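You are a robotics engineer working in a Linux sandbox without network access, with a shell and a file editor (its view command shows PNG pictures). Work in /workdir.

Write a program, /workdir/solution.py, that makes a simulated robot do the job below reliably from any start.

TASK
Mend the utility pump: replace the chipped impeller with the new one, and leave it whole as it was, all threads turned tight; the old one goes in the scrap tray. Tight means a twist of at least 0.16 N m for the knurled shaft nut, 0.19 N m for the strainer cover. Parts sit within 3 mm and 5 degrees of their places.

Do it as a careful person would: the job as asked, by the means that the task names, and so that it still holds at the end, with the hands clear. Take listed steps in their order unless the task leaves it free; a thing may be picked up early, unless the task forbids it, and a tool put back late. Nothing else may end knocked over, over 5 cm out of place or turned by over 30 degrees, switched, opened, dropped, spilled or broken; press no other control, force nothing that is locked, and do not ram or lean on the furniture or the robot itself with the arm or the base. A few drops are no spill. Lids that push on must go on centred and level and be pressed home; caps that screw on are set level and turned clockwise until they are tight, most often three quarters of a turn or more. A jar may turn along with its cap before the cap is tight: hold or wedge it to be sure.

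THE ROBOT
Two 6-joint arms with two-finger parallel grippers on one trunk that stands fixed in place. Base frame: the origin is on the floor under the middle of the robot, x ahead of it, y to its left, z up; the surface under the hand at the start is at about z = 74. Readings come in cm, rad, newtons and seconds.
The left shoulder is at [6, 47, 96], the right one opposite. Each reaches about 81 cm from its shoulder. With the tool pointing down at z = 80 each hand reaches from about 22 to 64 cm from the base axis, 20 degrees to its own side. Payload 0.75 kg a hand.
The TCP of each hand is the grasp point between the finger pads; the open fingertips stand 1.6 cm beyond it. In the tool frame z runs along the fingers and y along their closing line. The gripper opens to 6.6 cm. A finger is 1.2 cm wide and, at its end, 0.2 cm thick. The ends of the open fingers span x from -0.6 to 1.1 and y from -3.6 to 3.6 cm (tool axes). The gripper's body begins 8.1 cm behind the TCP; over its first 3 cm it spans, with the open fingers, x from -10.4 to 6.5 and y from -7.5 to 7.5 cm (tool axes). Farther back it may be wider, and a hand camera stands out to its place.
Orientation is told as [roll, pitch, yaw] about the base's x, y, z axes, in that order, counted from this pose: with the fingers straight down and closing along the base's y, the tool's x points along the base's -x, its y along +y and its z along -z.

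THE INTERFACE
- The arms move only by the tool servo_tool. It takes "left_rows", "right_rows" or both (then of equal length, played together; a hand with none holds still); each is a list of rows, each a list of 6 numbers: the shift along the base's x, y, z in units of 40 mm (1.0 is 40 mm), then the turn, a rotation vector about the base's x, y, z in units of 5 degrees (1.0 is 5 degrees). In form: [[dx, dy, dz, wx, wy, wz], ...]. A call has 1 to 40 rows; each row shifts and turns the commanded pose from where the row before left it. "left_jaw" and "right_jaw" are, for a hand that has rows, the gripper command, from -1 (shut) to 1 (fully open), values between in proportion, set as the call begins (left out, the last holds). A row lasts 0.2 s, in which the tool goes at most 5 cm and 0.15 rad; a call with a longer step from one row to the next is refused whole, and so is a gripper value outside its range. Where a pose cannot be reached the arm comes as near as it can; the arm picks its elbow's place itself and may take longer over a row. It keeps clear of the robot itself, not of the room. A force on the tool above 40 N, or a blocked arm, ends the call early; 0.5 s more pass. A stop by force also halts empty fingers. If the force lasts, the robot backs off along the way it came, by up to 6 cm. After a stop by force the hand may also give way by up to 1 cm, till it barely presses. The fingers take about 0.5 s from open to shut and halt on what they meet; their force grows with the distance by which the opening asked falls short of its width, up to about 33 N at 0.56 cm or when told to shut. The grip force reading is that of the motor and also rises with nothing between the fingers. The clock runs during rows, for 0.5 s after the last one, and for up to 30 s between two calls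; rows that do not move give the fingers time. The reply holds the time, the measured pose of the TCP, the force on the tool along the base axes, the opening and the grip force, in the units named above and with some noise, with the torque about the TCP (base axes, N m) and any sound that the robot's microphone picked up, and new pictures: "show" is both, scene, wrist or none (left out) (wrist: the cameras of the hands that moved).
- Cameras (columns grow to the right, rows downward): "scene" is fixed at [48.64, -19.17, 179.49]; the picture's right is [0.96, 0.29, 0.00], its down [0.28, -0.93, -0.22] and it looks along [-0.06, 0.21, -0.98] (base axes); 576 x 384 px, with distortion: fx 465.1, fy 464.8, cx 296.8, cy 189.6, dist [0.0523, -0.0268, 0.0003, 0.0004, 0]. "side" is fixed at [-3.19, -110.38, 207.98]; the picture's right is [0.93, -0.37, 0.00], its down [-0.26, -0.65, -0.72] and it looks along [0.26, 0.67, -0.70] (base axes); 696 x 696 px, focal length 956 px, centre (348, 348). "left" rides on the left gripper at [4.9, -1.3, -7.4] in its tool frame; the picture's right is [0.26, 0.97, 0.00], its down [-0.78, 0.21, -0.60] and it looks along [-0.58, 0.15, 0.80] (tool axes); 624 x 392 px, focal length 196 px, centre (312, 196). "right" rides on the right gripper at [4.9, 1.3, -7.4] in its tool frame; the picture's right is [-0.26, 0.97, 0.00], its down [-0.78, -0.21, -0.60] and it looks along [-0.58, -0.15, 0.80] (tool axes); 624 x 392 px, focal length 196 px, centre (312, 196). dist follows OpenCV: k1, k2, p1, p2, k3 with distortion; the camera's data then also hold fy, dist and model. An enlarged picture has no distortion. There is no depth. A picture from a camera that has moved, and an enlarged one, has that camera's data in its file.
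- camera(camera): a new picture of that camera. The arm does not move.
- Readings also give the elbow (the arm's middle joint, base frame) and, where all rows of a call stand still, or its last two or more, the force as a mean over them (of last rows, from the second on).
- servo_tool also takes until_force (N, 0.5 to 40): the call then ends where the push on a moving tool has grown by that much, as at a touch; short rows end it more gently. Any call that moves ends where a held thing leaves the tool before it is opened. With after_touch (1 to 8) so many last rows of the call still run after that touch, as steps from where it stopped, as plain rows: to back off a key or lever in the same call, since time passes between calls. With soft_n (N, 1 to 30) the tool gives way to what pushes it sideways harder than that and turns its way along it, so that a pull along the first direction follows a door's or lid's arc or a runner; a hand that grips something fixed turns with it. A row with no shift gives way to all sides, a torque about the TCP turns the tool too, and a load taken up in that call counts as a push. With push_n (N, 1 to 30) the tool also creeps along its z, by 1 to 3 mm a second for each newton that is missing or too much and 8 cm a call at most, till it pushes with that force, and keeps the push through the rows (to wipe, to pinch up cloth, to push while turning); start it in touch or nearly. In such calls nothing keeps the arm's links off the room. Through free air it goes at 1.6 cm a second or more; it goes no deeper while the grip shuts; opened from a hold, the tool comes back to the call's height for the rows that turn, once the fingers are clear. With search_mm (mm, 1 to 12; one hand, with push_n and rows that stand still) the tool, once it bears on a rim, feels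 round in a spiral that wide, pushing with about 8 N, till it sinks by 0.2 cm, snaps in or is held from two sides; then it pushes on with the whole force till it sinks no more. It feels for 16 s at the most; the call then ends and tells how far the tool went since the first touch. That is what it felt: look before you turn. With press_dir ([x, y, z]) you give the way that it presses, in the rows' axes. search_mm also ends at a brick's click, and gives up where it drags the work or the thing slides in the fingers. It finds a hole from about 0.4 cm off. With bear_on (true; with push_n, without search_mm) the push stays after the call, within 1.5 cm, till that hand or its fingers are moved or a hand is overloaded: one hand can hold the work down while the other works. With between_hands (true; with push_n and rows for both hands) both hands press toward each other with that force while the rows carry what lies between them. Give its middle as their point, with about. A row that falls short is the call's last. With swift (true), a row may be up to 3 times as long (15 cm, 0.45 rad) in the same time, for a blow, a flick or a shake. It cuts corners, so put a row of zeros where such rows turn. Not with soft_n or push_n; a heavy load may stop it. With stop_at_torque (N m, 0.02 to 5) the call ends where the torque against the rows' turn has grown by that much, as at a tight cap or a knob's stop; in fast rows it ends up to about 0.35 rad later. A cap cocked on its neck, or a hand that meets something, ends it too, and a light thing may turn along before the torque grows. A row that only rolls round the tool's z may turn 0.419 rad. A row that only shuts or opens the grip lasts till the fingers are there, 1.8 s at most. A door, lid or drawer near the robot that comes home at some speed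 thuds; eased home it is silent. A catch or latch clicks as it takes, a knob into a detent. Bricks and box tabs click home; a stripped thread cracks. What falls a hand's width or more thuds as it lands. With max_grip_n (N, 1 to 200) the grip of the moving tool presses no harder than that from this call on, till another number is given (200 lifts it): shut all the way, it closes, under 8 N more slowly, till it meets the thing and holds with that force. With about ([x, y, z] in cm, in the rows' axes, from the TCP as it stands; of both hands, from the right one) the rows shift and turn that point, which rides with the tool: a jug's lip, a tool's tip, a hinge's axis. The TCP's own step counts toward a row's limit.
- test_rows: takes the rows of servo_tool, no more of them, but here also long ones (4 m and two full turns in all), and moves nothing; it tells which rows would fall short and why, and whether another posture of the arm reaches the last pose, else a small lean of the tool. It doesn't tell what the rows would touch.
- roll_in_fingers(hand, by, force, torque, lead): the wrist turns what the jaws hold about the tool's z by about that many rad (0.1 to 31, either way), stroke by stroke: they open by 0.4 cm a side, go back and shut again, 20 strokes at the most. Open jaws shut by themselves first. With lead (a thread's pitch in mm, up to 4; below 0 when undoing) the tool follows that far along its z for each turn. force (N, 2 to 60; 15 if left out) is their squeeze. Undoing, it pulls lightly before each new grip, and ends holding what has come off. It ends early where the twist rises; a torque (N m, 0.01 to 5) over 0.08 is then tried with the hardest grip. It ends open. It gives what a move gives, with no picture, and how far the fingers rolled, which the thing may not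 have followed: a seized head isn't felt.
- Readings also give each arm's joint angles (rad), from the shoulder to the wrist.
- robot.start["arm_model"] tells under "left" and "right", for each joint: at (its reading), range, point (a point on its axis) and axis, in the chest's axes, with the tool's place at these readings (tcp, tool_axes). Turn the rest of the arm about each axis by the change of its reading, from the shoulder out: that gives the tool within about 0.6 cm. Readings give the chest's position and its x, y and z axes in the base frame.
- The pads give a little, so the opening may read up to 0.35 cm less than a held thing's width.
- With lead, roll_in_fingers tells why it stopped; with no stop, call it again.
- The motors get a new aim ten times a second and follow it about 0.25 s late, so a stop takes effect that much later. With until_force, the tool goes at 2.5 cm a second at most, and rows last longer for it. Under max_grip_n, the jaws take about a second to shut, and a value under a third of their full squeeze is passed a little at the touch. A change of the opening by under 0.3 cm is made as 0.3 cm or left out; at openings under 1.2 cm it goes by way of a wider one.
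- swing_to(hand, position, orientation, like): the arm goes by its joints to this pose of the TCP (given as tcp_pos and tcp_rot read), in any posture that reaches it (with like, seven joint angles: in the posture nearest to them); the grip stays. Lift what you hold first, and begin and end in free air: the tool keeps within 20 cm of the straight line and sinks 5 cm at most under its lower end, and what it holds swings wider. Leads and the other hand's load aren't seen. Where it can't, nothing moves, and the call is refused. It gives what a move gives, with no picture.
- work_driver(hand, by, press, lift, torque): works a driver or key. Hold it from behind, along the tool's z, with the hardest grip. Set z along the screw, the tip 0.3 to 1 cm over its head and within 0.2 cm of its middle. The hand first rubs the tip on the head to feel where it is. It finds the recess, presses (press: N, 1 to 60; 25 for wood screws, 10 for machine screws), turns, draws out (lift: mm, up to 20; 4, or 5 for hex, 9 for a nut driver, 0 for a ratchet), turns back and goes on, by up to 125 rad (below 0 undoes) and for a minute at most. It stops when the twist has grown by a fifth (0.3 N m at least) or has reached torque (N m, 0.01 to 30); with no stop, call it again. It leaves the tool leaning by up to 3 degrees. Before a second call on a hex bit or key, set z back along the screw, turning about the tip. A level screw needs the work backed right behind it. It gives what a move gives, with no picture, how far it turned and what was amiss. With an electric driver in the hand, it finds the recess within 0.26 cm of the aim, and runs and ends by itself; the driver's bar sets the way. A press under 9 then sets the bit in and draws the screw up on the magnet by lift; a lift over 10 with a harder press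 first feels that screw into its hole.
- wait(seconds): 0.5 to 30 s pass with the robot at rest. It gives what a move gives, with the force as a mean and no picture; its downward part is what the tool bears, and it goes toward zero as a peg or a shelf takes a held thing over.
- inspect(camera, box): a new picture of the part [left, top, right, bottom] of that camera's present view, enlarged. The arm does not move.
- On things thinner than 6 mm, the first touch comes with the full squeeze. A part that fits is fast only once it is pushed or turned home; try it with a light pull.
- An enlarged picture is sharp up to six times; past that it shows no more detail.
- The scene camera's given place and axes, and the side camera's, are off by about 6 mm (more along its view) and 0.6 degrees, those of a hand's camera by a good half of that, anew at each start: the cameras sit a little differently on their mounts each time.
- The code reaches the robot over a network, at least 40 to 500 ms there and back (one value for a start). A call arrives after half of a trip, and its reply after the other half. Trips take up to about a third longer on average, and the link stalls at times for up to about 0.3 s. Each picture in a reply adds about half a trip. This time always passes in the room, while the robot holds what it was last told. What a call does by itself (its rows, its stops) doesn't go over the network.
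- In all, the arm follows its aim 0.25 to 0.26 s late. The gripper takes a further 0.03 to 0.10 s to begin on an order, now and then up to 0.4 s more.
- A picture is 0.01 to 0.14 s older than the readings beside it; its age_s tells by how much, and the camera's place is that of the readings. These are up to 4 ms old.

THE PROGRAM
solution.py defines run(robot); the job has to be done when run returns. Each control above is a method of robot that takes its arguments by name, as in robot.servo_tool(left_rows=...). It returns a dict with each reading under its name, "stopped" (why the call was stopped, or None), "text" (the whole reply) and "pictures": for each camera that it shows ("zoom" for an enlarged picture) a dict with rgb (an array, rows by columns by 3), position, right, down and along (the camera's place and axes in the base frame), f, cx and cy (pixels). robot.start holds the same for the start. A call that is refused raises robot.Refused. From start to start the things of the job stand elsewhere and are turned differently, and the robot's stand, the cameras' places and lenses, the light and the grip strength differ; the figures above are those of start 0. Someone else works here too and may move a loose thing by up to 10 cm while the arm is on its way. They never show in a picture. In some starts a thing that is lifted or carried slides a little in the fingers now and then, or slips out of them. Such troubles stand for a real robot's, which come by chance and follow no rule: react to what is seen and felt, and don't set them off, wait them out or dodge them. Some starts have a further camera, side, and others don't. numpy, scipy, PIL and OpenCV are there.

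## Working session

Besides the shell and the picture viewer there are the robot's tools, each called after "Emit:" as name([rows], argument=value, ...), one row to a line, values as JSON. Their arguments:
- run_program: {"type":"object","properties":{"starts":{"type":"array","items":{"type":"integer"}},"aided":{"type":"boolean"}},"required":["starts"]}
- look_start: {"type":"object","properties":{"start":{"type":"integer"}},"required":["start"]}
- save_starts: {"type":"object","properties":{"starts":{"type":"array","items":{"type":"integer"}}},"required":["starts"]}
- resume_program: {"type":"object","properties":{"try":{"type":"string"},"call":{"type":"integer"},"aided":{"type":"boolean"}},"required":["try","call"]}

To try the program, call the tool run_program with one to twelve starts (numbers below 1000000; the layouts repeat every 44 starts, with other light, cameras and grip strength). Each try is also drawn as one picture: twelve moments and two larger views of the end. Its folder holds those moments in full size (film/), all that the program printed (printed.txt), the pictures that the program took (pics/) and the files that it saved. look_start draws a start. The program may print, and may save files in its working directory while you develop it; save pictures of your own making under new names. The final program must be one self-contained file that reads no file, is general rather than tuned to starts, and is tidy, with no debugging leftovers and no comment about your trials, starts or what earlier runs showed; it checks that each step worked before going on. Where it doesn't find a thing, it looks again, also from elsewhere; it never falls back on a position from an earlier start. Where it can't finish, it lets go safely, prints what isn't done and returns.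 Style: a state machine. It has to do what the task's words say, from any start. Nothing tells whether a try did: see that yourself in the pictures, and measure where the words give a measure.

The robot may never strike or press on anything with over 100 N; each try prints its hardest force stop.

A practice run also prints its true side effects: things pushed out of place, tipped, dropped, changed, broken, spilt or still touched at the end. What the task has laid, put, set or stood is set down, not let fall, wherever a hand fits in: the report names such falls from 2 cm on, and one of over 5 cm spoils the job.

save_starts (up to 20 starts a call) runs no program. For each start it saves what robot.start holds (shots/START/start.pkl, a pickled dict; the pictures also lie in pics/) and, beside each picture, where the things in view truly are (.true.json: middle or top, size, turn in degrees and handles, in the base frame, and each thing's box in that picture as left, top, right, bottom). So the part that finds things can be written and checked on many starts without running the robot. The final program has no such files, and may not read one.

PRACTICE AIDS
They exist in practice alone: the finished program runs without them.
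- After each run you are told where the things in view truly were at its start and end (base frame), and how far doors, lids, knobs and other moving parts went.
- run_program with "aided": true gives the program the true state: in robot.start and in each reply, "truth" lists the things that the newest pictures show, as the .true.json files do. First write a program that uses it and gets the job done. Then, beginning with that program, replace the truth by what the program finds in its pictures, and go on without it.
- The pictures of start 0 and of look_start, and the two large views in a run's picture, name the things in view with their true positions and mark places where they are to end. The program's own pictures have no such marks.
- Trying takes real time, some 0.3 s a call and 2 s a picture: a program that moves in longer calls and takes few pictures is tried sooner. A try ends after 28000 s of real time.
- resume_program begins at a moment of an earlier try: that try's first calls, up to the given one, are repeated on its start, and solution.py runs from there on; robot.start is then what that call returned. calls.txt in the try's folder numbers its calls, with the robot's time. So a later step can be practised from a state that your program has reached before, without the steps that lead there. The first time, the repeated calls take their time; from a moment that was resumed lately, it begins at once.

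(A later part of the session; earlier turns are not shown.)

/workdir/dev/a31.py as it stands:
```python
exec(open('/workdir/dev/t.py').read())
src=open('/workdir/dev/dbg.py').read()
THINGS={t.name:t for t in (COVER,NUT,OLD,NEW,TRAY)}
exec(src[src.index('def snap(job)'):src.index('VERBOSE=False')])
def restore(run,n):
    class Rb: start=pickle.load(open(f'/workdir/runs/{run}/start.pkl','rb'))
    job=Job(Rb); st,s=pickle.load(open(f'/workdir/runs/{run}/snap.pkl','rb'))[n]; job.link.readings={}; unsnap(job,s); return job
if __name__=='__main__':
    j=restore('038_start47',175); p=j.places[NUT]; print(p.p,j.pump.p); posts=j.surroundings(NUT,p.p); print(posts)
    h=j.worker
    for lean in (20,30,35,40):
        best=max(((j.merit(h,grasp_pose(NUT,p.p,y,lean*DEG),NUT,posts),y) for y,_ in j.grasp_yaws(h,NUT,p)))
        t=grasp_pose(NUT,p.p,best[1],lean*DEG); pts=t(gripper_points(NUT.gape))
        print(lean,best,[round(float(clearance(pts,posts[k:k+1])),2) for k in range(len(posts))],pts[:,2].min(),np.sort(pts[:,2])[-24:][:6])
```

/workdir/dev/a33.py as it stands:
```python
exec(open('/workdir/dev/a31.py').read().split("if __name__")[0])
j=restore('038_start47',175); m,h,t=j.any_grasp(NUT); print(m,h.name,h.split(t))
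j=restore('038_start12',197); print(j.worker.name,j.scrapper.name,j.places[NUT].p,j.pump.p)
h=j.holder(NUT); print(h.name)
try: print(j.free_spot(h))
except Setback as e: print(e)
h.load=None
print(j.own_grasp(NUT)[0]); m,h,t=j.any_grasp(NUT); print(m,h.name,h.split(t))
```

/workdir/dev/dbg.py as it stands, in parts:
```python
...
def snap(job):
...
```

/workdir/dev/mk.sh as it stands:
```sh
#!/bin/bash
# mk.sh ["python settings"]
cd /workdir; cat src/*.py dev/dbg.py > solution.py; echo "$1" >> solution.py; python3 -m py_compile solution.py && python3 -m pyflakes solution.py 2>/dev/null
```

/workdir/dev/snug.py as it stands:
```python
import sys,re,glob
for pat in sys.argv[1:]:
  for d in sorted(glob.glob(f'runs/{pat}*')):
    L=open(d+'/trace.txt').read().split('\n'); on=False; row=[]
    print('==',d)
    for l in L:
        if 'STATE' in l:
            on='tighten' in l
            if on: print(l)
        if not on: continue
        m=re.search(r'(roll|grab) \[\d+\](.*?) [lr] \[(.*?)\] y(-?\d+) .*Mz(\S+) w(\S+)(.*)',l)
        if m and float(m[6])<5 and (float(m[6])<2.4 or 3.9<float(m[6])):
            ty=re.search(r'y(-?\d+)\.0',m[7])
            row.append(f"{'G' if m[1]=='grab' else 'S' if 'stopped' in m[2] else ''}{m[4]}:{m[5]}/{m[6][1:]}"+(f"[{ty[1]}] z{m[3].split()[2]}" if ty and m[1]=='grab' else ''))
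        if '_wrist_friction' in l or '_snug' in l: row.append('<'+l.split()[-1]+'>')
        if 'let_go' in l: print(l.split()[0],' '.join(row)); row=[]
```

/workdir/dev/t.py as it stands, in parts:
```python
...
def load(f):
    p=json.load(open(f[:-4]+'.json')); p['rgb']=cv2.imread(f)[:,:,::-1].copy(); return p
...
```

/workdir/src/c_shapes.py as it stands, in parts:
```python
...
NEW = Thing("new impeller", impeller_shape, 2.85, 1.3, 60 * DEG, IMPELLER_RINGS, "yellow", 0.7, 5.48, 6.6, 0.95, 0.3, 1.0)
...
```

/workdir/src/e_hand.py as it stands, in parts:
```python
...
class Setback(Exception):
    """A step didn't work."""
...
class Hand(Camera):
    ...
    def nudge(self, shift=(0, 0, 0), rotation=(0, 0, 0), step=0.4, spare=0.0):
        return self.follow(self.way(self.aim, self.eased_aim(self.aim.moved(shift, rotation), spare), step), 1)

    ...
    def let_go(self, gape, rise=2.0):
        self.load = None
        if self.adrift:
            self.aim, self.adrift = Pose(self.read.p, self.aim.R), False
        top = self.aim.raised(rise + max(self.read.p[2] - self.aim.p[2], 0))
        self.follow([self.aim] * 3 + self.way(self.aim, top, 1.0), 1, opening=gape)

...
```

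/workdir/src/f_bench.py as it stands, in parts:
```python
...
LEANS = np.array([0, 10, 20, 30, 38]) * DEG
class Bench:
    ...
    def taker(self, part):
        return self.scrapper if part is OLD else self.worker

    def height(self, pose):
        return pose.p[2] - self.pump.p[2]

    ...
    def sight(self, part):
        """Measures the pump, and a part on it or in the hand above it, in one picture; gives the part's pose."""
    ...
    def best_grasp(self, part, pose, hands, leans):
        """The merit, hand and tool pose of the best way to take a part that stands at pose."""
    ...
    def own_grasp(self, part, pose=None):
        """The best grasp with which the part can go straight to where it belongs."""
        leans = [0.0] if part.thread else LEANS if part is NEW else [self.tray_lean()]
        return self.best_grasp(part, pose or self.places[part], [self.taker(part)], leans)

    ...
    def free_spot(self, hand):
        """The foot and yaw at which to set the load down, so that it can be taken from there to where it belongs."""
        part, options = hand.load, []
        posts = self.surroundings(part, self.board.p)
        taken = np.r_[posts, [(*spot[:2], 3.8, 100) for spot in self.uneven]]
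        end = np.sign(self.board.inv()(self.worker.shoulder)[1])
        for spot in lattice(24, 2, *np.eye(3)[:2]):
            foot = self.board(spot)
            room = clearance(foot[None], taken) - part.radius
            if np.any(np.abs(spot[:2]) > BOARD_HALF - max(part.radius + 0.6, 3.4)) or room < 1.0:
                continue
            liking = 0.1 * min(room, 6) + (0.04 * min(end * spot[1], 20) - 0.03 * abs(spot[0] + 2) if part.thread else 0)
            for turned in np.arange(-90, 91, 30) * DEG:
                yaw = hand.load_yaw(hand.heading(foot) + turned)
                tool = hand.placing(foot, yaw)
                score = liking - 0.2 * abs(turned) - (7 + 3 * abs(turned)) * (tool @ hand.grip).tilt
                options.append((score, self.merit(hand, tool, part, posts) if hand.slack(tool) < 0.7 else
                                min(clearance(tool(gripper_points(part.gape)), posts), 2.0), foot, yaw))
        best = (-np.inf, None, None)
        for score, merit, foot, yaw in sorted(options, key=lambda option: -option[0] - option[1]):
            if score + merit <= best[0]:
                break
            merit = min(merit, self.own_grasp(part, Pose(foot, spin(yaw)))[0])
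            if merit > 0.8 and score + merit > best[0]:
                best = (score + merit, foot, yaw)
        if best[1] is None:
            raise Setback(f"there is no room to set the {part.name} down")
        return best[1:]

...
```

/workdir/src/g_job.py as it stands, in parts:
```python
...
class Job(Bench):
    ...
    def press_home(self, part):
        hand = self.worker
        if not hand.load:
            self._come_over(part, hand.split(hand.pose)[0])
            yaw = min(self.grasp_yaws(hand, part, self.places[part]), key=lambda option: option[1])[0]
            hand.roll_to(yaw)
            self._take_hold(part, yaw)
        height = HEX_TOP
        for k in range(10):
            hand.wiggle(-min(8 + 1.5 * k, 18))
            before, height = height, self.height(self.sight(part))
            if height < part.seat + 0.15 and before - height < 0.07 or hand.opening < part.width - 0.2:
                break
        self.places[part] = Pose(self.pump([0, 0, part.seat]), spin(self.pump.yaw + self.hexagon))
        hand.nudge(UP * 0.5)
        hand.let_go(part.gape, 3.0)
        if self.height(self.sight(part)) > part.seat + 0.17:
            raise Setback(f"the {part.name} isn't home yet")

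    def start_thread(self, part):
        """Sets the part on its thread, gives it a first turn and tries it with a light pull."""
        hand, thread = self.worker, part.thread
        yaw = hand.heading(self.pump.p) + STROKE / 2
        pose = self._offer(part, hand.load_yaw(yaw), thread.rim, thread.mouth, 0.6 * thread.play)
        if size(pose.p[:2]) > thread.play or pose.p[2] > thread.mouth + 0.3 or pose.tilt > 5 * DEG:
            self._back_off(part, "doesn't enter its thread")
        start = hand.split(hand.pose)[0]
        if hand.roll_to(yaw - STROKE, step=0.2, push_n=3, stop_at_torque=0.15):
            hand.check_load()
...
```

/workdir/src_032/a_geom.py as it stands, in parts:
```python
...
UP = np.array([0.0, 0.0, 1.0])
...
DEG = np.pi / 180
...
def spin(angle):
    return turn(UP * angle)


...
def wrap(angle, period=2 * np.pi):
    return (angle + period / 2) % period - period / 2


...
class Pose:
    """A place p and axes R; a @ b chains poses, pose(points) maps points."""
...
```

```bash
cd /workdir && cat > /tmp/e.py <<'E'
import sys; sys.path.insert(0,'dev'); from ed import *
sub('b',"""            merit = min(merit, self.own_grasp(part, Pose(foot, spin(yaw)))[0])
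            if merit > 0.8 and score + merit > best[0]:
""","""            taking = self.own_grasp(part, Pose(foot, spin(yaw)))[0]
            if taking < 0.8 and hand is not self.taker(part):       # second best: the taker can move it on from there
                taking, score = self.best_grasp(part, Pose(foot, spin(yaw)), [self.taker(part)], LEANS)[0], score - 3
            merit = min(merit, taking)
            if merit > 0.8 and score + merit > best[0]:
""")
E
python3 /tmp/e.py && time python3 dev/a33.py && sh dev/mk.sh
```

```text
0.36829190865406947 left (-0.8818211340485027, array([-0.404, -0.333,  0.   ]))
right right [37.011  0.395 90.158] [37.242  0.365 87.219]
left
(array([27.178, 14.412, 75.401]), np.float64(-0.002806978145358685))
0.6405902825704999
2.0 right (0.9910568258064805, array([ 0.146, -0.096,  0.   ]))
real	0m3.843s
user	0m3.943s
sys	0m0.039s
```

Emit:
run_program(starts=[88,89,90,91,92,93,94,95,96,97,98,100], aided=true)

```text
start 88: the program ran to its end; ended at 1084 s after 503 calls; force stops 0; side effects: none; picture: runs/039_start88/film.png
truly, at the start (base frame, cm): new impeller middle [31.0, -2.5, 76.9], turned -90.0 degrees; strainer cover middle [38.5, 10.0, 90.3], turned -90.0 degrees; scrap tray inside top [63.9, -21.5, 74.4], turned -91.0 degrees; utility pump middle [40.0, 10.0, 83.0], turned -90.0 degrees; pump repair board middle [36.5, 10.0, 75.5], turned -90.0 degrees; leaflet middle [65.4, 8.5, 87.3], turned -80.0 degrees
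truly, at the end (base frame, cm): new impeller middle [38.5, 10.0, 88.9], turned -36.0 degrees; strainer cover middle [38.5, 10.0, 90.3], turned 10.0 degrees; chipped impeller middle [63.6, -20.7, 75.1], turned 149.0 degrees; scrap tray inside top [63.6, -21.7, 74.4], turned -90.0 degrees; utility pump middle [40.0, 10.0, 83.0], turned -91.0 degrees
[501 t1079 r1254] withdraw
The new impeller is in, nut and cover are tight, and the old impeller lies in the scrap tray.

start 89: the program ran to its end; ended at 1115 s after 524 calls; force stops 0; side effects: none; picture: runs/039_start89/film.png
truly, at the start (base frame, cm): new impeller middle [36.0, -2.5, 76.9], turned -90.0 degrees; strainer cover middle [43.5, 10.0, 90.3], turned -90.0 degrees; scrap tray inside top [67.3, -25.1, 74.4], turned -90.0 degrees; utility pump middle [45.0, 10.0, 83.0], turned -90.0 degrees; pump repair board middle [41.5, 10.0, 75.5], turned -90.0 degrees; leaflet middle [65.6, 4.4, 87.3], turned -93.0 degrees
truly, at the end (base frame, cm): new impeller middle [43.4, 10.1, 88.9], turned 30.0 degrees; strainer cover middle [43.3, 10.1, 90.3], turned 8.0 degrees; chipped impeller middle [67.8, -24.8, 75.1], turned 138.0 degrees; scrap tray inside top [67.1, -25.2, 74.4], turned -90.0 degrees
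truly, parts that move: flat sample box right back ear turns from 90 (shut) to 0 (open) degrees: 0 at the start, 0 to 0 on the way, 0 at the end; flat sample box right lid wing turns from 90 (shut) to 0 (open) degrees: 0 at the start, 0 to 0 on the way, 0 at the end
[522 t1109 r1244] withdraw
The new impeller is in, nut and cover are tight, and the old impeller lies in the scrap tray.

start 90: the program ran to its end; ended at 937 s after 508 calls; force stops 0; side effects: none; picture: runs/039_start90/film.png
truly, at the start (base frame, cm): new impeller middle [31.0, -2.5, 76.9], turned -90.0 degrees; strainer cover middle [38.5, 10.0, 90.3], turned -90.0 degrees; scrap tray inside top [62.5, -31.5, 74.4], turned -85.0 degrees; utility pump middle [40.0, 10.0, 83.0], turned -90.0 degrees; pump repair board middle [36.5, 10.0, 75.5], turned -90.0 degrees; leaflet middle [60.7, 3.1, 87.3], turned -88.0 degrees
truly, at the end (base frame, cm): new impeller middle [38.4, 10.1, 88.9], turned -31.0 degrees; strainer cover middle [38.3, 10.1, 90.3], turned 15.0 degrees; chipped impeller middle [62.7, -31.5, 75.1], turned 136.0 degrees; scrap tray inside top [62.3, -31.5, 74.4], turned -85.0 degrees; utility pump middle [39.8, 10.1, 83.0], turned -90.0 degrees
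[506 t932 r1120] withdraw
The new impeller is in, nut and cover are tight, and the old impeller lies in the scrap tray.

start 91: the program ran to its end; ended at 949 s after 552 calls; force stops 0; side effects: none; picture: runs/039_start91/film.png
truly, at the start (base frame, cm): new impeller middle [31.0, -2.5, 76.9], turned -90.0 degrees; strainer cover middle [38.5, 10.0, 90.3], turned -90.0 degrees; scrap tray inside top [53.2, -29.8, 74.4], turned -101.0 degrees; utility pump middle [40.0, 10.0, 83.0], turned -90.0 degrees; pump repair board middle [36.5, 10.0, 75.5], turned -90.0 degrees; leaflet middle [64.6, 11.7, 87.3], turned -102.0 degrees; scrap tray middle [53.2, -29.8, 75.3], turned -101.0 degrees
truly, at the end (base frame, cm): new impeller middle [38.3, 10.1, 88.9], turned -31.0 degrees; strainer cover middle [38.3, 10.2, 90.3], turned 8.0 degrees; chipped impeller middle [53.4, -29.3, 75.1], turned 141.0 degrees; scrap tray inside top [53.1, -29.9, 74.4], turned -102.0 degrees; scrap tray middle [53.1, -29.9, 75.3], turned -102.0 degrees; utility pump middle [39.8, 10.2, 83.0], turned -90.0 degrees
fetch old: the fingers didn't get the chipped impeller.
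[550 t944 r1124] withdraw
The new impeller is in, nut and cover are tight, and the old impeller lies in the scrap tray.

start 92: the program ran to its end; ended at 924 s after 503 calls; force stops 0; side effects: none; picture: runs/039_start92/film.png
truly, at the start (base frame, cm): new impeller middle [36.0, 2.5, 76.9], turned -90.0 degrees; strainer cover middle [43.5, 15.0, 90.3], turned -90.0 degrees; scrap tray inside top [64.8, -22.2, 74.4], turned -80.0 degrees; utility pump middle [45.0, 15.0, 83.0], turned -90.0 degrees; pump repair board middle [41.5, 15.0, 75.5], turned -90.0 degrees
truly, at the end (base frame, cm): new impeller middle [43.4, 15.1, 88.9], turned -36.0 degrees; strainer cover middle [43.4, 15.1, 90.3], turned 2.0 degrees; chipped impeller middle [64.7, -21.7, 75.1], turned 141.0 degrees; scrap tray inside top [64.9, -22.3, 74.4], turned -79.0 degrees; utility pump middle [44.9, 15.1, 83.0], turned -91.0 degrees
[501 t919 r1100] withdraw
The new impeller is in, nut and cover are tight, and the old impeller lies in the scrap tray.

start 93: the program ran to its end; ended at 816 s after 511 calls; force stops 0; side effects: none; picture: runs/039_start93/film.png
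truly, at the start (base frame, cm): new impeller middle [36.0, 7.5, 76.9], turned -90.0 degrees; strainer cover middle [43.5, 20.0, 90.3], turned -90.0 degrees; scrap tray inside top [54.1, -21.5, 74.4], turned -56.0 degrees; utility pump middle [45.0, 20.0, 83.0], turned -90.0 degrees; pump repair board middle [41.5, 20.0, 75.5], turned -90.0 degrees; scrap tray middle [54.1, -21.5, 75.3], turned -56.0 degrees
truly, at the end (base frame, cm): new impeller middle [43.4, 20.1, 88.9], turned -34.0 degrees; strainer cover middle [43.4, 20.1, 90.3], turned 5.0 degrees; chipped impeller middle [53.6, -21.7, 75.1], turned 147.0 degrees; scrap tray inside top [53.7, -21.2, 74.4], turned -55.0 degrees; utility pump middle [44.9, 20.1, 83.0], turned -90.0 degrees; pump repair board middle [41.5, 20.0, 75.5], turned -90.0 degrees
fetch old: the chipped impeller isn't where it was.
[509 t811 r973] withdraw
The new impeller is in, nut and cover are tight, and the old impeller lies in the scrap tray.

start 94: the program ran to its end; ended at 914 s after 507 calls; force stops 0; side effects: none; picture: runs/039_start94/film.png
truly, at the start (base frame, cm): new impeller middle [36.0, -2.5, 76.9], turned -90.0 degrees; strainer cover middle [43.5, 10.0, 90.3], turned -90.0 degrees; scrap tray inside top [53.9, -39.1, 74.4], turned -89.0 degrees; utility pump middle [45.0, 10.0, 83.0], turned -90.0 degrees; pump repair board middle [41.5, 10.0, 75.5], turned -90.0 degrees; scrap tray middle [53.9, -39.1, 75.3], turned -89.0 degrees
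truly, at the end (base frame, cm): new impeller middle [43.4, 10.1, 88.9], turned -31.0 degrees; strainer cover middle [43.4, 10.1, 90.3], turned 4.0 degrees; chipped impeller middle [54.1, -39.0, 75.1], turned 134.0 degrees; scrap tray inside top [53.9, -39.1, 74.4], turned -89.0 degrees; scrap tray middle [53.9, -39.1, 75.3], turned -89.0 degrees; utility pump middle [44.9, 10.1, 83.0], turned -90.0 degrees
[505 t909 r1036] withdraw
The new impeller is in, nut and cover are tight, and the old impeller lies in the scrap tray.

start 95: the program ran to its end; ended at 885 s after 502 calls; force stops 0; side effects: none; picture: runs/039_start95/film.png
truly, at the start (base frame, cm): new impeller middle [36.0, 7.5, 76.9], turned -90.0 degrees; strainer cover middle [43.5, 20.0, 90.3], turned -90.0 degrees; scrap tray inside top [65.9, -15.4, 74.4], turned -68.0 degrees; utility pump middle [45.0, 20.0, 83.0], turned -90.0 degrees; pump repair board middle [41.5, 20.0, 75.5], turned -90.0 degrees
truly, at the end (base frame, cm): new impeller middle [43.3, 20.1, 88.9], turned -34.0 degrees; strainer cover middle [43.3, 20.1, 90.3], turned 6.0 degrees; chipped impeller middle [66.1, -14.8, 75.1], turned -151.0 degrees; scrap tray inside top [65.7, -15.5, 74.4], turned -68.0 degrees; utility pump middle [44.8, 20.1, 83.0], turned -90.0 degrees; pump repair board middle [41.4, 20.0, 75.5], turned -90.0 degrees
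[500 t880 r1062] withdraw
The new impeller is in, nut and cover are tight, and the old impeller lies in the scrap tray.

start 96: the program ran to its end; ended at 943 s after 503 calls; force stops 0; side effects: none; picture: runs/039_start96/film.png
truly, at the start (base frame, cm): new impeller middle [36.0, 2.5, 76.9], turned -90.0 degrees; strainer cover middle [43.5, 15.0, 90.3], turned -90.0 degrees; scrap tray inside top [54.7, -33.5, 74.4], turned -93.0 degrees; utility pump middle [45.0, 15.0, 83.0], turned -90.0 degrees; pump repair board middle [41.5, 15.0, 75.5], turned -90.0 degrees
truly, at the end (base frame, cm): new impeller middle [43.3, 15.1, 88.9], turned 29.0 degrees; strainer cover middle [43.3, 15.1, 90.3], turned 15.0 degrees; chipped impeller middle [54.5, -33.2, 75.1], turned 136.0 degrees; scrap tray inside top [54.4, -33.5, 74.4], turned -92.0 degrees; scrap tray middle [54.4, -33.5, 75.3], turned -92.0 degrees; utility pump middle [44.8, 15.1, 83.0], turned -90.0 degrees
[501 t938 r1148] withdraw
The new impeller is in, nut and cover are tight, and the old impeller lies in the scrap tray.

start 97: the program ran to its end; ended at 1074 s after 518 calls; force stops 0; side effects: none; picture: runs/039_start97/film.png
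truly, at the start (base frame, cm): new impeller middle [31.0, -2.5, 76.9], turned -90.0 degrees; strainer cover middle [38.5, 10.0, 90.3], turned -90.0 degrees; scrap tray inside top [60.3, -25.0, 74.4], turned -118.0 degrees; utility pump middle [40.0, 10.0, 83.0], turned -90.0 degrees; pump repair board middle [36.5, 10.0, 75.5], turned -90.0 degrees; scrap tray middle [60.3, -25.0, 75.3], turned -118.0 degrees
truly, at the end (base frame, cm): new impeller middle [38.4, 10.1, 88.9], turned -31.0 degrees; strainer cover middle [38.4, 10.1, 90.3], turned 8.0 degrees; chipped impeller middle [60.7, -24.7, 75.1], turned -39.0 degrees; scrap tray inside top [60.0, -25.1, 74.4], turned -117.0 degrees
[516 t1068 r1234] withdraw
The new impeller is in, nut and cover are tight, and the old impeller lies in the scrap tray.

start 98: the program ran to its end; ended at 967 s after 520 calls; force stops 0; side effects: none; picture: runs/039_start98/film.png
truly, at the start (base frame, cm): new impeller middle [36.0, 7.5, 76.9], turned -90.0 degrees; strainer cover middle [43.5, 20.0, 90.3], turned -90.0 degrees; scrap tray inside top [66.0, -22.1, 74.4], turned -110.0 degrees; utility pump middle [45.0, 20.0, 83.0], turned -90.0 degrees; pump repair board middle [41.5, 20.0, 75.5], turned -90.0 degrees
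truly, at the end (base frame, cm): new impeller middle [43.3, 20.0, 88.9], turned -31.0 degrees; strainer cover middle [43.3, 20.1, 90.3], turned 1.0 degrees; chipped impeller middle [66.4, -21.8, 75.1], turned 141.0 degrees; scrap tray inside top [65.6, -22.2, 74.4], turned -109.0 degrees; utility pump middle [44.8, 20.1, 83.0], turned -90.0 degrees; pump repair board middle [41.4, 20.0, 75.5], turned -90.0 degrees
[518 t962 r1153] withdraw
The new impeller is in, nut and cover are tight, and the old impeller lies in the scrap tray.

start 100: the program ran to its end; ended at 858 s after 518 calls; force stops 0; side effects: none; picture: runs/039_start100/film.png
truly, at the start (base frame, cm): new impeller middle [31.0, -12.5, 76.9], turned -90.0 degrees; strainer cover middle [38.5, 0.0, 90.3], turned -90.0 degrees; scrap tray inside top [63.1, -35.4, 74.4], turned -113.0 degrees; utility pump middle [40.0, 0.0, 83.0], turned -90.0 degrees; pump repair board middle [36.5, 0.0, 75.5], turned -90.0 degrees
truly, at the end (base frame, cm): new impeller middle [38.4, -0.2, 88.9], turned -95.0 degrees; strainer cover middle [38.4, -0.2, 90.3], turned -106.0 degrees; chipped impeller middle [63.2, -35.1, 75.1], turned -47.0 degrees; scrap tray inside top [63.1, -35.4, 74.4], turned -113.0 degrees
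[516 t850 r983] withdraw
The new impeller is in, nut and cover are tight, and the old impeller lies in the scrap tray.
```

```bash
cd /workdir
cat > dev/yaws.py <<'E'
import sys,glob,pickle
for d in sorted(sum([glob.glob(f'/workdir/runs/{r}*') for r in sys.argv[1:]],[])):
    L=pickle.load(open(d+'/log.pkl','rb')); S=pickle.load(open(d+'/snap.pkl','rb')); st=''; out=[]; last=None; py=-90; old=None
    for e in L:
        if e['n']-1 in S:
            st=S[e['n']-1][0]
            if st in('press new home','fetch nut','tighten nut','fetch cover'): out.append('|'+st[:7]+st[-2:])
        T={t['name']:t for t in e['r'].get('truth',[])}
        for k,t in T.items():
            if 'utility' in k: py=t['yaw']
        for k,t in T.items():
            if 'chipped' in k and old is None: old=(t['yaw']-py+30)%60-30
            if 'new imp' in k and t['centre'][2]>87 and t['centre'][2]<90:
                y=round((t['yaw']-py+30)%60-30)
                if y!=last: out.append(str(y)); last=y
    print(d[-8:],'old',old,' '.join(out))
E
python3 dev/yaws.py 039; python3 dev/snug.py 039 | cut -c1-200 | head -30
```

```text
start100 old 0.0 0 -5 |press nme -3 |fetch nut |tightenut -4 -5 |fetch cer -4 -5
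_start88 old 0.0 0 -5 |press nme |fetch nut |tightenut |fetch cer
_start89 old 0.0 1 |press nme |fetch nut |tightenut 0 |fetch cer
_start90 old 0.0 0 -1 |press nme |fetch nut 0 |tightenut -1 |fetch cer
_start91 old 0.0 0 |press nme -1 |fetch nut |tightenut |fetch cer
_start92 old 0.0 0 |press nme -1 -3 -5 |fetch nut |tightenut |fetch cer
_start93 old 0.0 1 0 |press nme -4 |fetch nut |tightenut |fetch cer
_start94 old 0.0 0 |press nme |fetch nut |tightenut |fetch cer -1
_start95 old 0.0 0 |press nme -1 -4 |fetch nut |tightenut |fetch cer
_start96 old 0.0 0 |press nme -1 0 -1 |fetch nut |tightenut |fetch cer
_start97 old 0.0 0 |press nme -1 0 |fetch nut |tightenut -1 |fetch cer
_start98 old 0.0 1 |press nme 0 -1 |fetch nut |tightenut |fetch cer
== runs/039_start100
346 t517 STATE tighten nut real 620
359 G212:0.0/.15[6] z92.4 -102:0.1/.11
368 G212:-0.08/.18[48] z91.95 -101:0.09/.18
376 G212:-0.1/.15[95] z91.93 -101:0.1/.11
384 G211:-0.05/.15[150] z92.02 -101:0.14/.15
398 G212:-0.02/.18[-164] z91.54 9:0.14/.18
407 G211:-0.09/.07[-6] z91.52 8:0.11/.07
416 G211:-0.07/.18[152] z91.9 S18:-0.21/.18
432 <0.09> G202:0.17/.15[-42] z91.39 200:0.45/.15 198:0.38/.15 <True>
480 t790 STATE tighten cover real 920
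488 G212:0.08/.11[-138] z93.92 -102:0.12/.11
501 G212:-0.09/.18[-88] z94.31 S202:-0.26/.18
516 <0.10> G201:-0.03/.18[-98] z93.66 200:0.28/.18 197:0.33/.18 195:0.37/.18 193:0.41/.18 <True>
== runs/039_start88
341 t686 STATE tighten nut real 790
349 G108:0.07/.17[-133] z91.99 -205:0.15/.16
359 G108:-0.09/.18[-88] z91.86 -205:0.13/.18
368 G108:-0.11/.1[-40] z91.95 -205:0.1/.09
377 G108:-0.14/.16[10] z91.77 -205:0.1/.15
386 G108:-0.09/.18[55] z91.79 -95:0.13/.18
395 G109:-0.13/.11[-146] z91.58 -94:0.11/.09
404 G108:-0.06/.17[13] z91.55 S-84:-0.22/.17
421 <0.09> G98:0.06/.16[179] z91.32 97:0.38/.16 95:0.4/.16 <True>
470 t1012 STATE tighten cover real 1189
477 G108:-0.08/.17[-131] z93.84 -95:0.14/.19
485 G108:0.04/.13[27] z93.6 S98:-0.28/.13
501 <0.07> G97:-0.04/.12[16] z93.68 96:0.31/.12 94:0.38/.12 92:0.39/.12 <True>
== runs/039_start89
360 t707 STATE tighten nut real 763
```

```bash
cd /workdir && for s in 88 92 95; do echo == $s; grep -m2 "fit_thing chipped" runs/039_start$s/trace.txt | cut -c1-200; grep -A1 -m1 "fit_thing chipped" runs/039_start$s/trace.txt | tail -1 | cut -c1-100; awk '/STATE slip new/{f=1} /STATE fetch nut/{f=0} f' runs/039_start$s/trace.txt | grep "fit_thing\|fit_pump\|wiggle\|STATE\|let_go" | tail -22 | sed -E 's/\[[0-9 ]{12,}\]//; s/new impeller//; s/\[0\.0.*\]$//' | cut -c1-170; done
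```

```text
== 88
152 t323     fit_thing chipped impeller [37.73 10.96 88.2 ] y1 t0.6 [ 3 14  4 14 14 12 53 27 24] sh0.81 | [38.4, 10.0, 88.9] [88.2, 89.5] y-90.0 t0
154 t326     fit_thing chipped impeller [37.76 11.11 88.15] y1 t0.3 [ 1 12  1 14 14  3 51 25 24] sh0.71 | [38.4, 10.0, 88.9] [88.2, 89.5] y-90.0 t0
152 t323     fit_pump [37.69 11.   87.28] y1 t0.0 [82 32] sh0.93 [0.01 0.01 0.01]
264 t542 STATE slip new on real 620
268 t549     fit_thing  [37.28 10.58 92.92] y54 t0.8  sh0.77 | [38.0, 9.7, 93.6] [92.9, 94.4] y-36.0 t1
272 t556     fit_thing  [37.49 10.95 93.22] y60 t0.3  sh0.77 | [38.2, 10.0, 93.9] [93.2, 94.6] y-30.0 t1
272 t556     fit_pump [37.66 11.09 87.29] y1 t0.0 [54 16] sh0.99 
276 t562     fit_thing  [37.51 10.94 91.8 ] y60 t0.8  sh0.76 | [38.2, 10.0, 92.5] [91.7, 93.2] y-30.0 t2
276 t562     fit_pump [37.62 11.08 87.28] y0 t0.1 [56 15] sh0.99 
290 t583     fit_thing  [37.72 11.03 88.94] y60 t2.0  sh0.83 | [38.4, 10.1, 89.6] [88.8, 90.4] y-30.0 t2
290 t583     fit_pump [37.65 11.07 87.23] y0 t0.1 [60 15] sh0.96 
291 t588    wiggle [1]  l [37.83 10.97 90.24] y-22 [-0.6 -1.5] F[-6.  8.  3.] Mz-0.04 w5.27 | [38.4, 10.1, 88.9] [88.2, 89.6] y-35.0 t0
292 t588     fit_thing  [37.67 11.08 88.22] y56 t0.4  sh0.77 | [38.4, 10.1, 88.9] [88.2, 89.6] y-35.0 t0
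292 t588     fit_pump [37.63 11.09 87.22] y0 t0.1 [69 18] sh0.90 
292 t588 STATE press new home real 675
293 t594    wiggle [1]  l [37.99 10.89 90.21] y-23 [-1.  -1.8] F[-6.  7.  8.] Mz-0.1 w5.22 | [38.5, 10.0, 88.9] [88.2, 89.5] y-36.0 t0
294 t594     fit_thing  [37.74 11.02 88.21] y54 t0.2  sh0.78 | [38.5, 10.0, 88.9] [88.2, 89.5] y-36.0 t0
294 t594     fit_pump [37.7  11.03 87.21] y-1 t0.1 [69 17] sh0.89 
296 t600    let_go [1]  l [37.72 11.24 91.46] y-22 [ 1.  -0.1] F[ 2. -1. -6.] Mz0.07 w6.6 
297 t600     fit_thing  [37.77 11.04 88.18] y-6 t0.3  sh0.82 | [38.5, 10.0, 88.9] [88.2, 89.5] y-36.0 t0
297 t600     fit_pump [37.72 11.05 87.19] y-1 t0.1 [75 31] sh0.93 
== 92
158 t285     fit_thing chipped impeller [42.78 15.54 88.17] y0 t0.1 [ 0 14  1 14 14  3 53 26 25] sh0.74 | [43.4, 15.1, 88.9] [88.2, 89.5] y-90.0 t0
160 t287     fit_thing chipped impeller [42.75 15.55 88.18] y0 t0.1 [ 2 12  0 12 14  2 49 24 25] sh0.69 | [43.4, 15.1, 88.9] [88.2, 89.5] y-90.0 t0
158 t285     fit_pump [42.72 15.57 87.22] y0 t0.1 [79 29] sh0.87 [0.01 0.01 0.01]
269 t464     fit_thing  [42.84 15.51 93.52] y60 t0.1  sh0.69 | [43.6, 15.2, 94.3] [93.5, 95.0] y-30.0 t1
269 t464     fit_pump [42.59 15.46 87.2 ] y0 t0.1 [55 16] sh0.99 
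273 t470     fit_thing  [42.73 15.58 91.69] y60 t0.5  sh0.80 | [43.5, 15.2, 92.4] [91.7, 93.2] y-30.0 t2
273 t470     fit_pump [42.61 15.47 87.18] y0 t0.1 [53 14] sh0.94 
288 t487     fit_thing  [42.69 15.45 88.78] y60 t3.2  sh0.82 | [43.4, 15.1, 89.5] [88.7, 90.3] y-30.0 t3
288 t487     fit_pump [42.63 15.49 87.12] y0 t0.1 [61 14] sh0.96 
289 t493    wiggle [1]  l [42.9  15.36 90.49] y-23 [-1.3 -2.4] F[-1.  3. 10.] Mz-0.18 w5.39 | [43.4, 15.1, 89.3] [88.5, 90.1] y-30.0 t2
290 t493     fit_thing  [42.69 15.47 88.56] y60 t2.5  sh0.79 | [43.4, 15.1, 89.3] [88.5, 90.1] y-30.0 t2
290 t493     fit_pump [42.64 15.5  87.13] y0 t0.1 [65 14] sh0.91 
290 t493 STATE press new home real 575
291 t498    wiggle [1]  l [42.92 15.33 90.26] y-23 [-1.4 -2.5] F[ 2.  0. 12.] Mz-0.17 w5.39 | [43.4, 15.1, 89.0] [88.3, 89.8] y-31.0 t2
292 t498     fit_thing  [42.69 15.44 88.34] y60 t1.7  sh0.80 | [43.4, 15.1, 89.0] [88.3, 89.8] y-31.0 t2
292 t498     fit_pump [42.64 15.48 87.13] y0 t0.2 [70 15] sh0.89 
293 t504    wiggle [1]  l [42.97 15.31 90.01] y-23 [-1.4 -2.8] F[ 4. -0. 14.] Mz-0.19 w5.35 | [43.4, 15.1, 88.9] [88.2, 89.5] y-33.0 t0
294 t504     fit_thing  [42.7  15.45 88.14] y58 t0.3  sh0.78 | [43.4, 15.1, 88.9] [88.2, 89.5] y-33.0 t0
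294 t504     fit_pump [42.66 15.47 87.11] y0 t0.2 [67 16] sh0.86 
295 t509    wiggle [1]  l [43.01 15.3  89.91] y-23 [-1.8 -2.7] F[ 5. -0. 16.] Mz-0.22 w5.25 | [43.4, 15.1, 88.9] [88.2, 89.6] y-36.0 t0
296 t509     fit_thing  [42.74 15.44 88.15] y55 t0.3  sh0.79 | [43.4, 15.0, 88.9] [88.2, 89.6] y-36.0 t0
296 t509     fit_pump [42.7  15.44 87.11] y-0 t0.1 [63 16] sh0.81 
298 t514    let_go [1]  l [42.34 15.4  90.91] y-23 [ 0.2 -0.5] F[-3.  2. -4.] Mz-0.02 w6.61 
299 t514     fit_thing  [42.68 15.41 88.21] y-6 t0.3  sh0.79 | [43.4, 15.0, 88.9] [88.2, 89.5] y-36.0 t0
299 t514     fit_pump [42.65 15.41 87.17] y-0 t0.1 [73 29] sh0.91 
== 95
160 t271     fit_thing chipped impeller [43.44 20.   88.18] y0 t0.3 [ 1 14  3 14 14  3 44 27 27] sh0.72 | [43.5, 20.0, 88.9] [88.2, 89.5] y-90.0 t0
162 t273     fit_thing chipped impeller [43.44 19.99 88.18] y0 t0.1 [ 2 14  1 14 14  2 46 29 26] sh0.73 | [43.5, 20.0, 88.9] [88.2, 89.5] y-90.0 t0
160 t271     fit_pump [43.39 20.02 87.28] y0 t0.0 [83 32] sh0.92 [0.01 0.01 0.01]
275 t432     fit_thing  [43.36 20.09 93.38] y61 t1.0  sh0.86 | [43.4, 20.1, 94.1] [93.3, 94.8] y-30.0 t1
275 t432     fit_pump [43.31 20.03 87.27] y0 t0.1 [55 16] sh0.97 
279 t437     fit_thing  [43.36 20.13 91.4 ] y61 t1.0  sh0.86 | [43.4, 20.2, 92.1] [91.3, 92.9] y-30.0 t1
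279 t437     fit_pump [43.3  20.04 87.24] y0 t0.0 [54 16] sh0.97 
291 t450     fit_thing  [43.37 19.98 88.92] y61 t2.1  sh0.86 | [43.4, 20.0, 89.6] [88.8, 90.4] y-30.0 t2
291 t450     fit_pump [43.33 20.04 87.21] y1 t0.0 [60 14] sh0.94 
292 t456    wiggle [1]  l [43.5  19.86 90.64] y-31 [-1.6 -2. ] F[ 4. -1. 11.] Mz-0.14 w5.48 | [43.4, 20.0, 89.3] [88.5, 90.0] y-30.0 t2
293 t456     fit_thing  [43.41 19.95 88.59] y60 t2.2  sh0.87 | [43.4, 20.0, 89.3] [88.5, 90.0] y-30.0 t2
293 t456     fit_pump [43.35 20.   87.21] y1 t0.1 [60 14] sh0.87 
293 t456 STATE press new home real 506
294 t461    wiggle [1]  l [43.53 19.86 90.33] y-31 [-1.7 -2.1] F[-0.  2. 14.] Mz-0.19 w5.48 | [43.4, 20.0, 89.0] [88.3, 89.7] y-30.0 t1
295 t461     fit_thing  [43.43 19.95 88.28] y61 t1.5  sh0.85 | [43.4, 20.0, 89.0] [88.3, 89.7] y-30.0 t1
295 t461     fit_pump [43.37 20.01 87.18] y1 t0.1 [69 18] sh0.92 
296 t466    wiggle [1]  l [43.55 19.84 90.16] y-32 [-1.8 -2.2] F[ 3.  0. 15.] Mz-0.3 w5.48 | [43.4, 20.0, 88.9] [88.2, 89.5] y-31.0 t0
297 t466     fit_thing  [43.42 19.96 88.18] y59 t0.2  sh0.85 | [43.4, 20.0, 88.9] [88.2, 89.5] y-31.0 t0
297 t466     fit_pump [43.36 20.   87.19] y1 t0.1 [66 17] sh0.87 
298 t471    wiggle [1]  l [43.63 19.82 89.97] y-32 [-2.  -2.4] F[ 2.  1. 15.] Mz-0.23 w5.48 | [43.4, 20.0, 88.9] [88.2, 89.5] y-34.0 t0
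299 t471     fit_thing  [43.43 19.98 88.2 ] y56 t0.5  sh0.85 | [43.4, 20.0, 88.9] [88.2, 89.5] y-34.0 t0
299 t471     fit_pump [43.39 20.01 87.19] y1 t0.1 [68 17] sh0.89 [0.   0.01 0.01]
301 t476    let_go [1]  l [42.9  20.02 90.91] y-31 [-0.3  0.3] F[ 2. -1. -6.] Mz-0.07 w6.55 
302 t476     fit_thing  [43.36 19.98 88.2 ] y-3 t0.5  sh0.87 | [43.4, 20.0, 88.9] [88.2, 89.5] y-34.0 t0
302 t476     fit_pump [43.31 20.01 87.21] y1 t0.0 [70 20] sh0.89 
```

```bash
cd /workdir && cat > /tmp/e.py <<'E'
import sys; sys.path.insert(0,'dev'); from ed import *
sub('j',"""        hand.nudge(UP * 0.5)
        hand.let_go(part.gape, 3.0)
        if self.height(self.sight(part)) > part.seat + 0.17:
            raise Setback(f"the {part.name} isn't home yet")
""","""        hand.nudge(UP * 0.5)
        for _ in range(6):                      # the bore has some play on the hexagon: leave it in the middle of that
            askew = self._askew(self.sight(part))
            if abs(askew) < 1.0 * DEG:
                break
            hand.nudge(rotation=-UP * np.clip(askew, -3 * DEG, 3 * DEG))
        hand.let_go(part.gape, 3.0)
        pose = self.sight(part)
        if self.height(pose) > part.seat + 0.17 or abs(self._askew(pose)) > 3.3 * DEG:
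            raise Setback(f"the {part.name} isn't home yet")

    def _askew(self, impeller):
        return wrap(impeller.yaw - self.pump.yaw - self.hexagon, NEW.period)
""")
E
python3 /tmp/e.py && sh dev/mk.sh "RESUME=('039_start92',290); STOP_AT='fetch nut'"; ls runs/039_start92
```

```text
calls.txt
film
film.png
log.pkl
pics
printed.txt
snap.pkl
solution.py
start.pkl
trace.txt
```

Emit:
resume_program(try="039_start92", call=290, aided=true)

```text
start 92: the program ran to its end; ended at 519 s after 14 calls; force stops 0; side effects: none; picture: runs/040_start92/film.png
truly, at the start (base frame, cm): new impeller middle [36.0, 2.5, 76.9], turned -90.0 degrees; strainer cover middle [43.5, 15.0, 90.3], turned -90.0 degrees; scrap tray inside top [64.8, -22.2, 74.4], turned -80.0 degrees; utility pump middle [45.0, 15.0, 83.0], turned -90.0 degrees; pump repair board middle [41.5, 15.0, 75.5], turned -90.0 degrees
truly, at the end (base frame, cm): new impeller middle [43.4, 15.0, 88.9], turned -31.0 degrees; knurled shaft nut middle [33.3, 36.8, 76.0], turned 160.0 degrees; strainer cover middle [39.4, 35.5, 78.5], turned 39.0 degrees; chipped impeller middle [64.7, -21.7, 75.1], turned 141.0 degrees; scrap tray inside top [64.9, -22.3, 74.4], turned -79.0 degrees; utility pump middle [44.9, 15.0, 83.0], turned -91.0 degrees; pump repair board middle [41.5, 15.0, 75.5], turned -90.0 degrees; leaflet middle [66.9, 8.9, 87.3], turned -83.0 degrees
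```

```bash
cd /workdir && cat runs/040_start92/trace.txt | sed -E 's/\[[0-9 ]{12,}\]//; s/new impeller//; s/\[0\.0.*\]$//' | cut -c1-170; python3 dev/snug.py 039 | grep "<" | cut -c1-150
```

```text
290 t0 STATE press new home real 510
291 t497    wiggle [1]  l [42.92 15.34 90.24] y-23 [-1.2 -2.5] F[ 4. -1. 13.] Mz-0.15 w5.39 | [43.4, 15.1, 89.0] [88.3, 89.8] y-31.0 t2
292 t497     fit_thing  [42.7  15.46 88.31] y60 t1.9  sh0.78 | [43.4, 15.1, 89.0] [88.3, 89.8] y-31.0 t2
292 t497     fit_pump [42.64 15.5  87.12] y1 t0.1 [70 17] sh0.91 
293 t503    wiggle [1]  l [42.96 15.31 90.02] y-23 [-1.4 -2.9] F[ 4. -1. 15.] Mz-0.24 w5.35 | [43.4, 15.1, 88.9] [88.2, 89.5] y-33.0 t0
294 t503     fit_thing  [42.69 15.45 88.16] y58 t0.3  sh0.77 | [43.4, 15.1, 88.9] [88.2, 89.5] y-33.0 t0
294 t503     fit_pump [42.65 15.47 87.12] y1 t0.1 [65 13] sh0.80 
295 t508    wiggle [1]  l [42.97 15.31 89.92] y-23 [-1.8 -2.6] F[ 1.  2. 16.] Mz-0.24 w5.25 | [43.4, 15.0, 88.9] [88.2, 89.6] y-36.0 t0
296 t508     fit_thing  [42.7  15.44 88.16] y55 t0.3  sh0.77 | [43.4, 15.0, 88.9] [88.2, 89.6] y-36.0 t0
296 t508     fit_pump [42.66 15.46 87.12] y-0 t0.1 [64 17] sh0.84 
298 t511     fit_thing  [42.7  15.44 88.16] y55 t0.4  sh0.77 | [43.4, 15.0, 88.9] [88.2, 89.6] y-36.0 t0
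298 t511     fit_pump [42.66 15.45 87.12] y-0 t0.1 [64 15] sh0.82 
300 t513     fit_thing  [42.67 15.44 88.17] y57 t0.4  sh0.75 | [43.4, 15.0, 88.9] [88.2, 89.6] y-33.0 t0
300 t513     fit_pump [42.65 15.45 87.13] y-0 t0.1 [65 18] sh0.85 
302 t515     fit_thing  [42.66 15.42 88.16] y60 t0.2  sh0.76 | [43.4, 15.0, 88.9] [88.2, 89.5] y-31.0 t0
302 t515     fit_pump [42.65 15.44 87.12] y0 t0.1 [66 16] sh0.84 
303 t519    let_go [1]  l [42.22 15.54 90.68] y-17 [ 0.4 -0.7] F[ 2.  0. -5.] Mz-0.11 w6.61 
304 t519     fit_thing  [42.65 15.39 88.2 ] y-0 t0.3  sh0.82 | [43.4, 15.0, 88.9] [88.2, 89.5] y-31.0 t0
304 t519     fit_pump [42.66 15.41 87.16] y-0 t0.2 [67 32] sh0.89 
304 t519 STATE fetch nut real 572
432 <0.09> G202:0.17/.15[-42] z91.39 200:0.45/.15 198:0.38/.15 <True>
516 <0.10> G201:-0.03/.18[-98] z93.66 200:0.28/.18 197:0.33/.18 195:0.37/.18 193:0.41/.18 <True>
421 <0.09> G98:0.06/.16[179] z91.32 97:0.38/.16 95:0.4/.16 <True>
501 <0.07> G97:-0.04/.12[16] z93.68 96:0.31/.12 94:0.38/.12 92:0.39/.12 <True>
442 <0.12> G103:-0.04/.12[179] z91.51 102:0.35/.12 99:0.44/.12 <True>
522 <0.11> G103:0.09/.15[16] z93.47 101:0.31/.15 99:0.4/.15 97:0.37/.15 95:0.41/.15 <True>
430 <0.10> G98:-0.06/.12[-48] z91.45 97:0.21/.09 94:0.28/.09 92:0.28/.09 90:0.37/.09 88:0.39/.12 <True>
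506 <0.10> G98:-0.08/.07[21] z93.56 97:0.33/.07 94:0.39/.07 92:0.38/.07 <True>
466 <0.12> G97:0.01/.11[-41] z91.68 96:0.43/.11 94:0.45/.11 <True>
550 <0.09> G96:0.08/.14[14] z93.48 95:0.32/.14 93:0.37/.14 90:0.38/.14 <True>
422 <0.13> G106:0.21/.13[-65] z91.49 104:0.43/.17 102:0.46/.17 <True>
501 <0.10> G106:0.02/.13[8] z93.4 104:0.35/.13 102:0.37/.13 100:0.39/.13 <True>
437 <0.11> G111:0.14/.13[-60] z91.74 110:0.45/.13 108:0.5/.13 <True>
509 <0.12> G112:-0.01/.1[13] z93.75 110:0.36/.1 108:0.4/.1 106:0.37/.1 104:0.45/.1 <True>
424 <0.09> G103:-0.07/.16[-157] z91.59 102:0.17/.15 100:0.13/.14 98:0.13/.11 96:0.21/.1 93:0.26/.09 91:0.35/.09 89:0.4/.09 <True>
505 <0.11> G103:0.06/.18[12] z93.56 101:0.33/.18 99:0.38/.18 97:0.38/.18 95:0.46/.18 <True>
423 <0.11> G110:0.07/.15[-26] z91.63 109:0.37/.15 107:0.41/.15 <True>
500 <0.10> G111:0.13/.14[12] z93.58 109:0.32/.14 107:0.33/.14 105:0.43/.14 <True>
422 <0.08> G105:-0.12/.19[-59] z91.62 104:0.27/.19 102:0.28/.19 99:0.21/.19 98:0.25/.17 95:0.13/.17 93:0.21/.16 91:0.06/.13 88:0.17/.11 86:0.26/.1 84:
501 <0.10> G105:0.02/.14[23] z93.52 104:0.3/.14 102:0.3/.14 100:0.38/.14 97:0.4/.14 <True>
435 <0.11> G97:-0.03/.15[-37] z91.73 96:0.32/.15 94:0.43/.15 <True>
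516 <0.09> G97:0.06/.15[14] z93.4 95:0.33/.15 93:0.34/.15 91:0.38/.15 <True>
438 <0.14> G109:-0.15/.17[-45] z91.66 108:0.2/.16 106:0.13/.11 104:0.17/.11 101:0.21/.1 99:0.28/.1 97:0.37/.1 95:0.37/.1 93:0.42/.1 <True>
518 <0.14> G110:0.16/.13[11] z93.6 108:0.33/.13 106:0.34/.13 104:0.45/.13 102:0.39/.13 99:0.48/.13 <True>
```

```bash
cd /workdir && for s in 91 93; do echo == $s; grep -B13 -A8 "SETBACK" runs/039_start$s/trace.txt | sed -E 's/\[[0-9 ]{12,}\]//; s/chipped impeller//' | cut -c1-190; done
```

```text
== 91
205 t358     fit_board [20 26 49 48] d[ 1.13 -0.11  0.52] [ 0.4  0.5 -1.8] err[0.1 0.4 0.1]
207 t358     fit_thing  [27.07 -9.9  75.55] y-9 t0.7  sh0.76 | [28.4, -10.1, 76.1] [75.4, 76.7] y-158.0 t0
208 t360    go [1]  r [ 26.98 -10.45  85.55] y80 [14.3 -1.1] F[-5. -8.  2.] Mz0.19 w6.59 
209 t362    go [1]  r [27.35 -9.72 82.79] y80 [15.2 -1.6] F[1. 1. 5.] Mz-0.06 w6.59 
210 t363    level [1]  r [27.27 -9.71 82.69] y80 [14.9 -2. ] F[ 1. -1.  4.] Mz0.03 w6.59 
211 t363     fit_thing  [ 27.48 -10.07  75.51] y-9 t0.5  sh0.82 | [28.4, -10.1, 76.1] [75.4, 76.7] y-158.0 t0
211 t363    level [0]  r [27.27 -9.71 82.69] y80 [14.9 -2. ] F[ 1. -1.  4.] Mz0.03 w6.59 
218 t373    settle [7] True r [ 27.54 -10.04  79.14] y81 [14.5 -1.5] F[-6. -8.  2.] Mz0.04 w6.59 
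219 t373     fit_thing  [ 27.65 -10.09  75.45] y-10 t0.2  sh0.74 | [28.4, -10.1, 76.1] [75.4, 76.7] y-158.0 t0
220 t374    level [1]  r [28.08 -9.89 79.18] y79 [15. -3.] F[ 1. -0.  1.] Mz0.03 w6.59 
224 t379    settle [4] True r [27.63 -9.97 77.69] y79 [15.3 -3.3] F[2. 3. 3.] Mz-0.03 w6.59 
226 t382    grab [2] False r [27.51 -9.77 77.8 ] y79 [15.8 -3.3] F[1. 2. 5.] Mz-0.04 w6.59 
227 t385    let_go [1]  r [ 26.83 -10.67  82.1 ] y79 [13.8 -2.2] F[-0. -1. -6.] Mz0.03 w6.59 
227 t385 SETBACK the fingers didn't get the 
227 t385 STATE pass old on real 437
228 t386    go [1]  r [ 26.14 -11.02  84.79] y79 [12.7 -0.2] F[-1.  0. -7.] Mz0.01 w6.59 
229 t387    go [1]  r [ 27.58 -12.95  89.12] y79 [13.8 -0.7] F[ 0.  2. -5.] Mz-0.14 w6.59 
230 t387     fit_board [24 26 49 46] d[0.07 0.03 0.15] [ 0.1  0.1 -0.1] err[0.2 0.4 0.1]
232 t387     fit_thing  [ 27.67 -10.41  75.46] y-15 t0.4  sh0.74 | [29.0, -10.6, 76.1] [75.4, 76.7] y-165.0 t0
232 t387 STATE fetch old real 442
233 t390    go [1]  r [ 27.88 -13.12  89.57] y74 [14.2 -2.4] F[ 8.  8. -2.] Mz0.11 w6.59 
234 t390     fit_board [23 26 23 44] d[-0.05  0.01 -0.02] [0.  0.2 0.1] err[0.2 0.4 0.1]
== 93
172 t282    level [0]  l [34.58 -2.44 82.17] y-60 [-0.2  1. ] F[ 1. -2.  3.] Mz0.08 w5.47 | [33.2, -2.3, 80.9] [80.0, 81.7] y-119.0 t2
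182 t295    lower [10] -0.01 l [34.84 -2.4  77.46] y-60 [0.2 0.9] F[-10.  15.   6.] Mz0.08 w5.47 | [33.5, -2.2, 76.2] [75.4, 77.0] y-119.0 t2
183 t298    let_go [1]  l [34.55 -1.91 80.02] y-61 [1.9 1.9] F[ 2. -3. -5.] Mz0.06 w6.57 
183 t298 STATE fetch old real 349
184 t299    go [1]  l [34.38 -1.74 87.04] y-61 [2.6 2.5] F[-0. -1. -5.] Mz0.07 w6.57 
185 t303    go [1]  l [ 30.01  46.53 105.11] y-1 [-0.4  1. ] F[ 0. -2. -6.] Mz0.11 w6.57 
186 t308    go [1]  r [36.72 -4.99 89.65] y119 [12.   9.7] F[-10. -10.  -1.] Mz-0.08 w6.61 
187 t308     fit_board [18 13 50 20] d[-1.11  0.12 -0.04] [0.5 0.1 1.8] err[0.2 0.6 0.1]
189 t308     fit_thing  [34.54 -2.25 75.43] y-29 t0.0  sh0.75 | [33.5, -2.2, 76.1] [75.4, 76.7] y-119.0 t0
190 t310    go [1]  r [34.58 -2.47 86.1 ] y120 [12.3  9.3] F[1. 1. 3.] Mz0.02 w6.61 
191 t311    go [1]  r [34.6  -2.4  82.57] y120 [12.4  9.4] F[1. 1. 3.] Mz-0.02 w6.61 
193 t313    level [2]  r [34.54 -2.67 81.27] y119 [12.4  7.7] F[ 7.  9. -2.] Mz0.09 w6.61 
194 t313     fit_thing  [33.97 -2.25 75.9 ] y-28 t0.3  sh0.05 | [39.5, 0.7, 76.1] [75.4, 76.7] y-116.0 t0
194 t313 SETBACK the  isn't where it was
194 t313 STATE pass old on real 362
195 t316    go [1]  r [33.85 -3.15 84.3 ] y120 [10.1 11. ] F[ 0.  0. -5.] Mz0.06 w6.61 
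196 t317    go [1]  r [34.22 -3.07 84.83] y120 [10.4 11. ] F[-1. -1. -5.] Mz-0.05 w6.61 
197 t318    go [1]  r [36.5  -4.72 88.86] y120 [10.6 11.2] F[ 0.  2. -5.] Mz-0.14 w6.61 
198 t318     fit_board [18 13 50 21] d[-0.08  0.06  0.04] [ 0.2 -0.1  0.1] err[0.2 0.6 0.1]
200 t318     fit_thing  [40.57  0.59 75.41] y-26 t0.2  sh0.70 | [39.5, 0.7, 76.1] [75.4, 76.7] y-116.0 t0
200 t318 STATE fetch old real 367
201 t320    go [1]  r [42.94 -1.31 90.86] y123 [11.9 10.2] F[-3. -2.  3.] Mz-0.07 w6.61 
```

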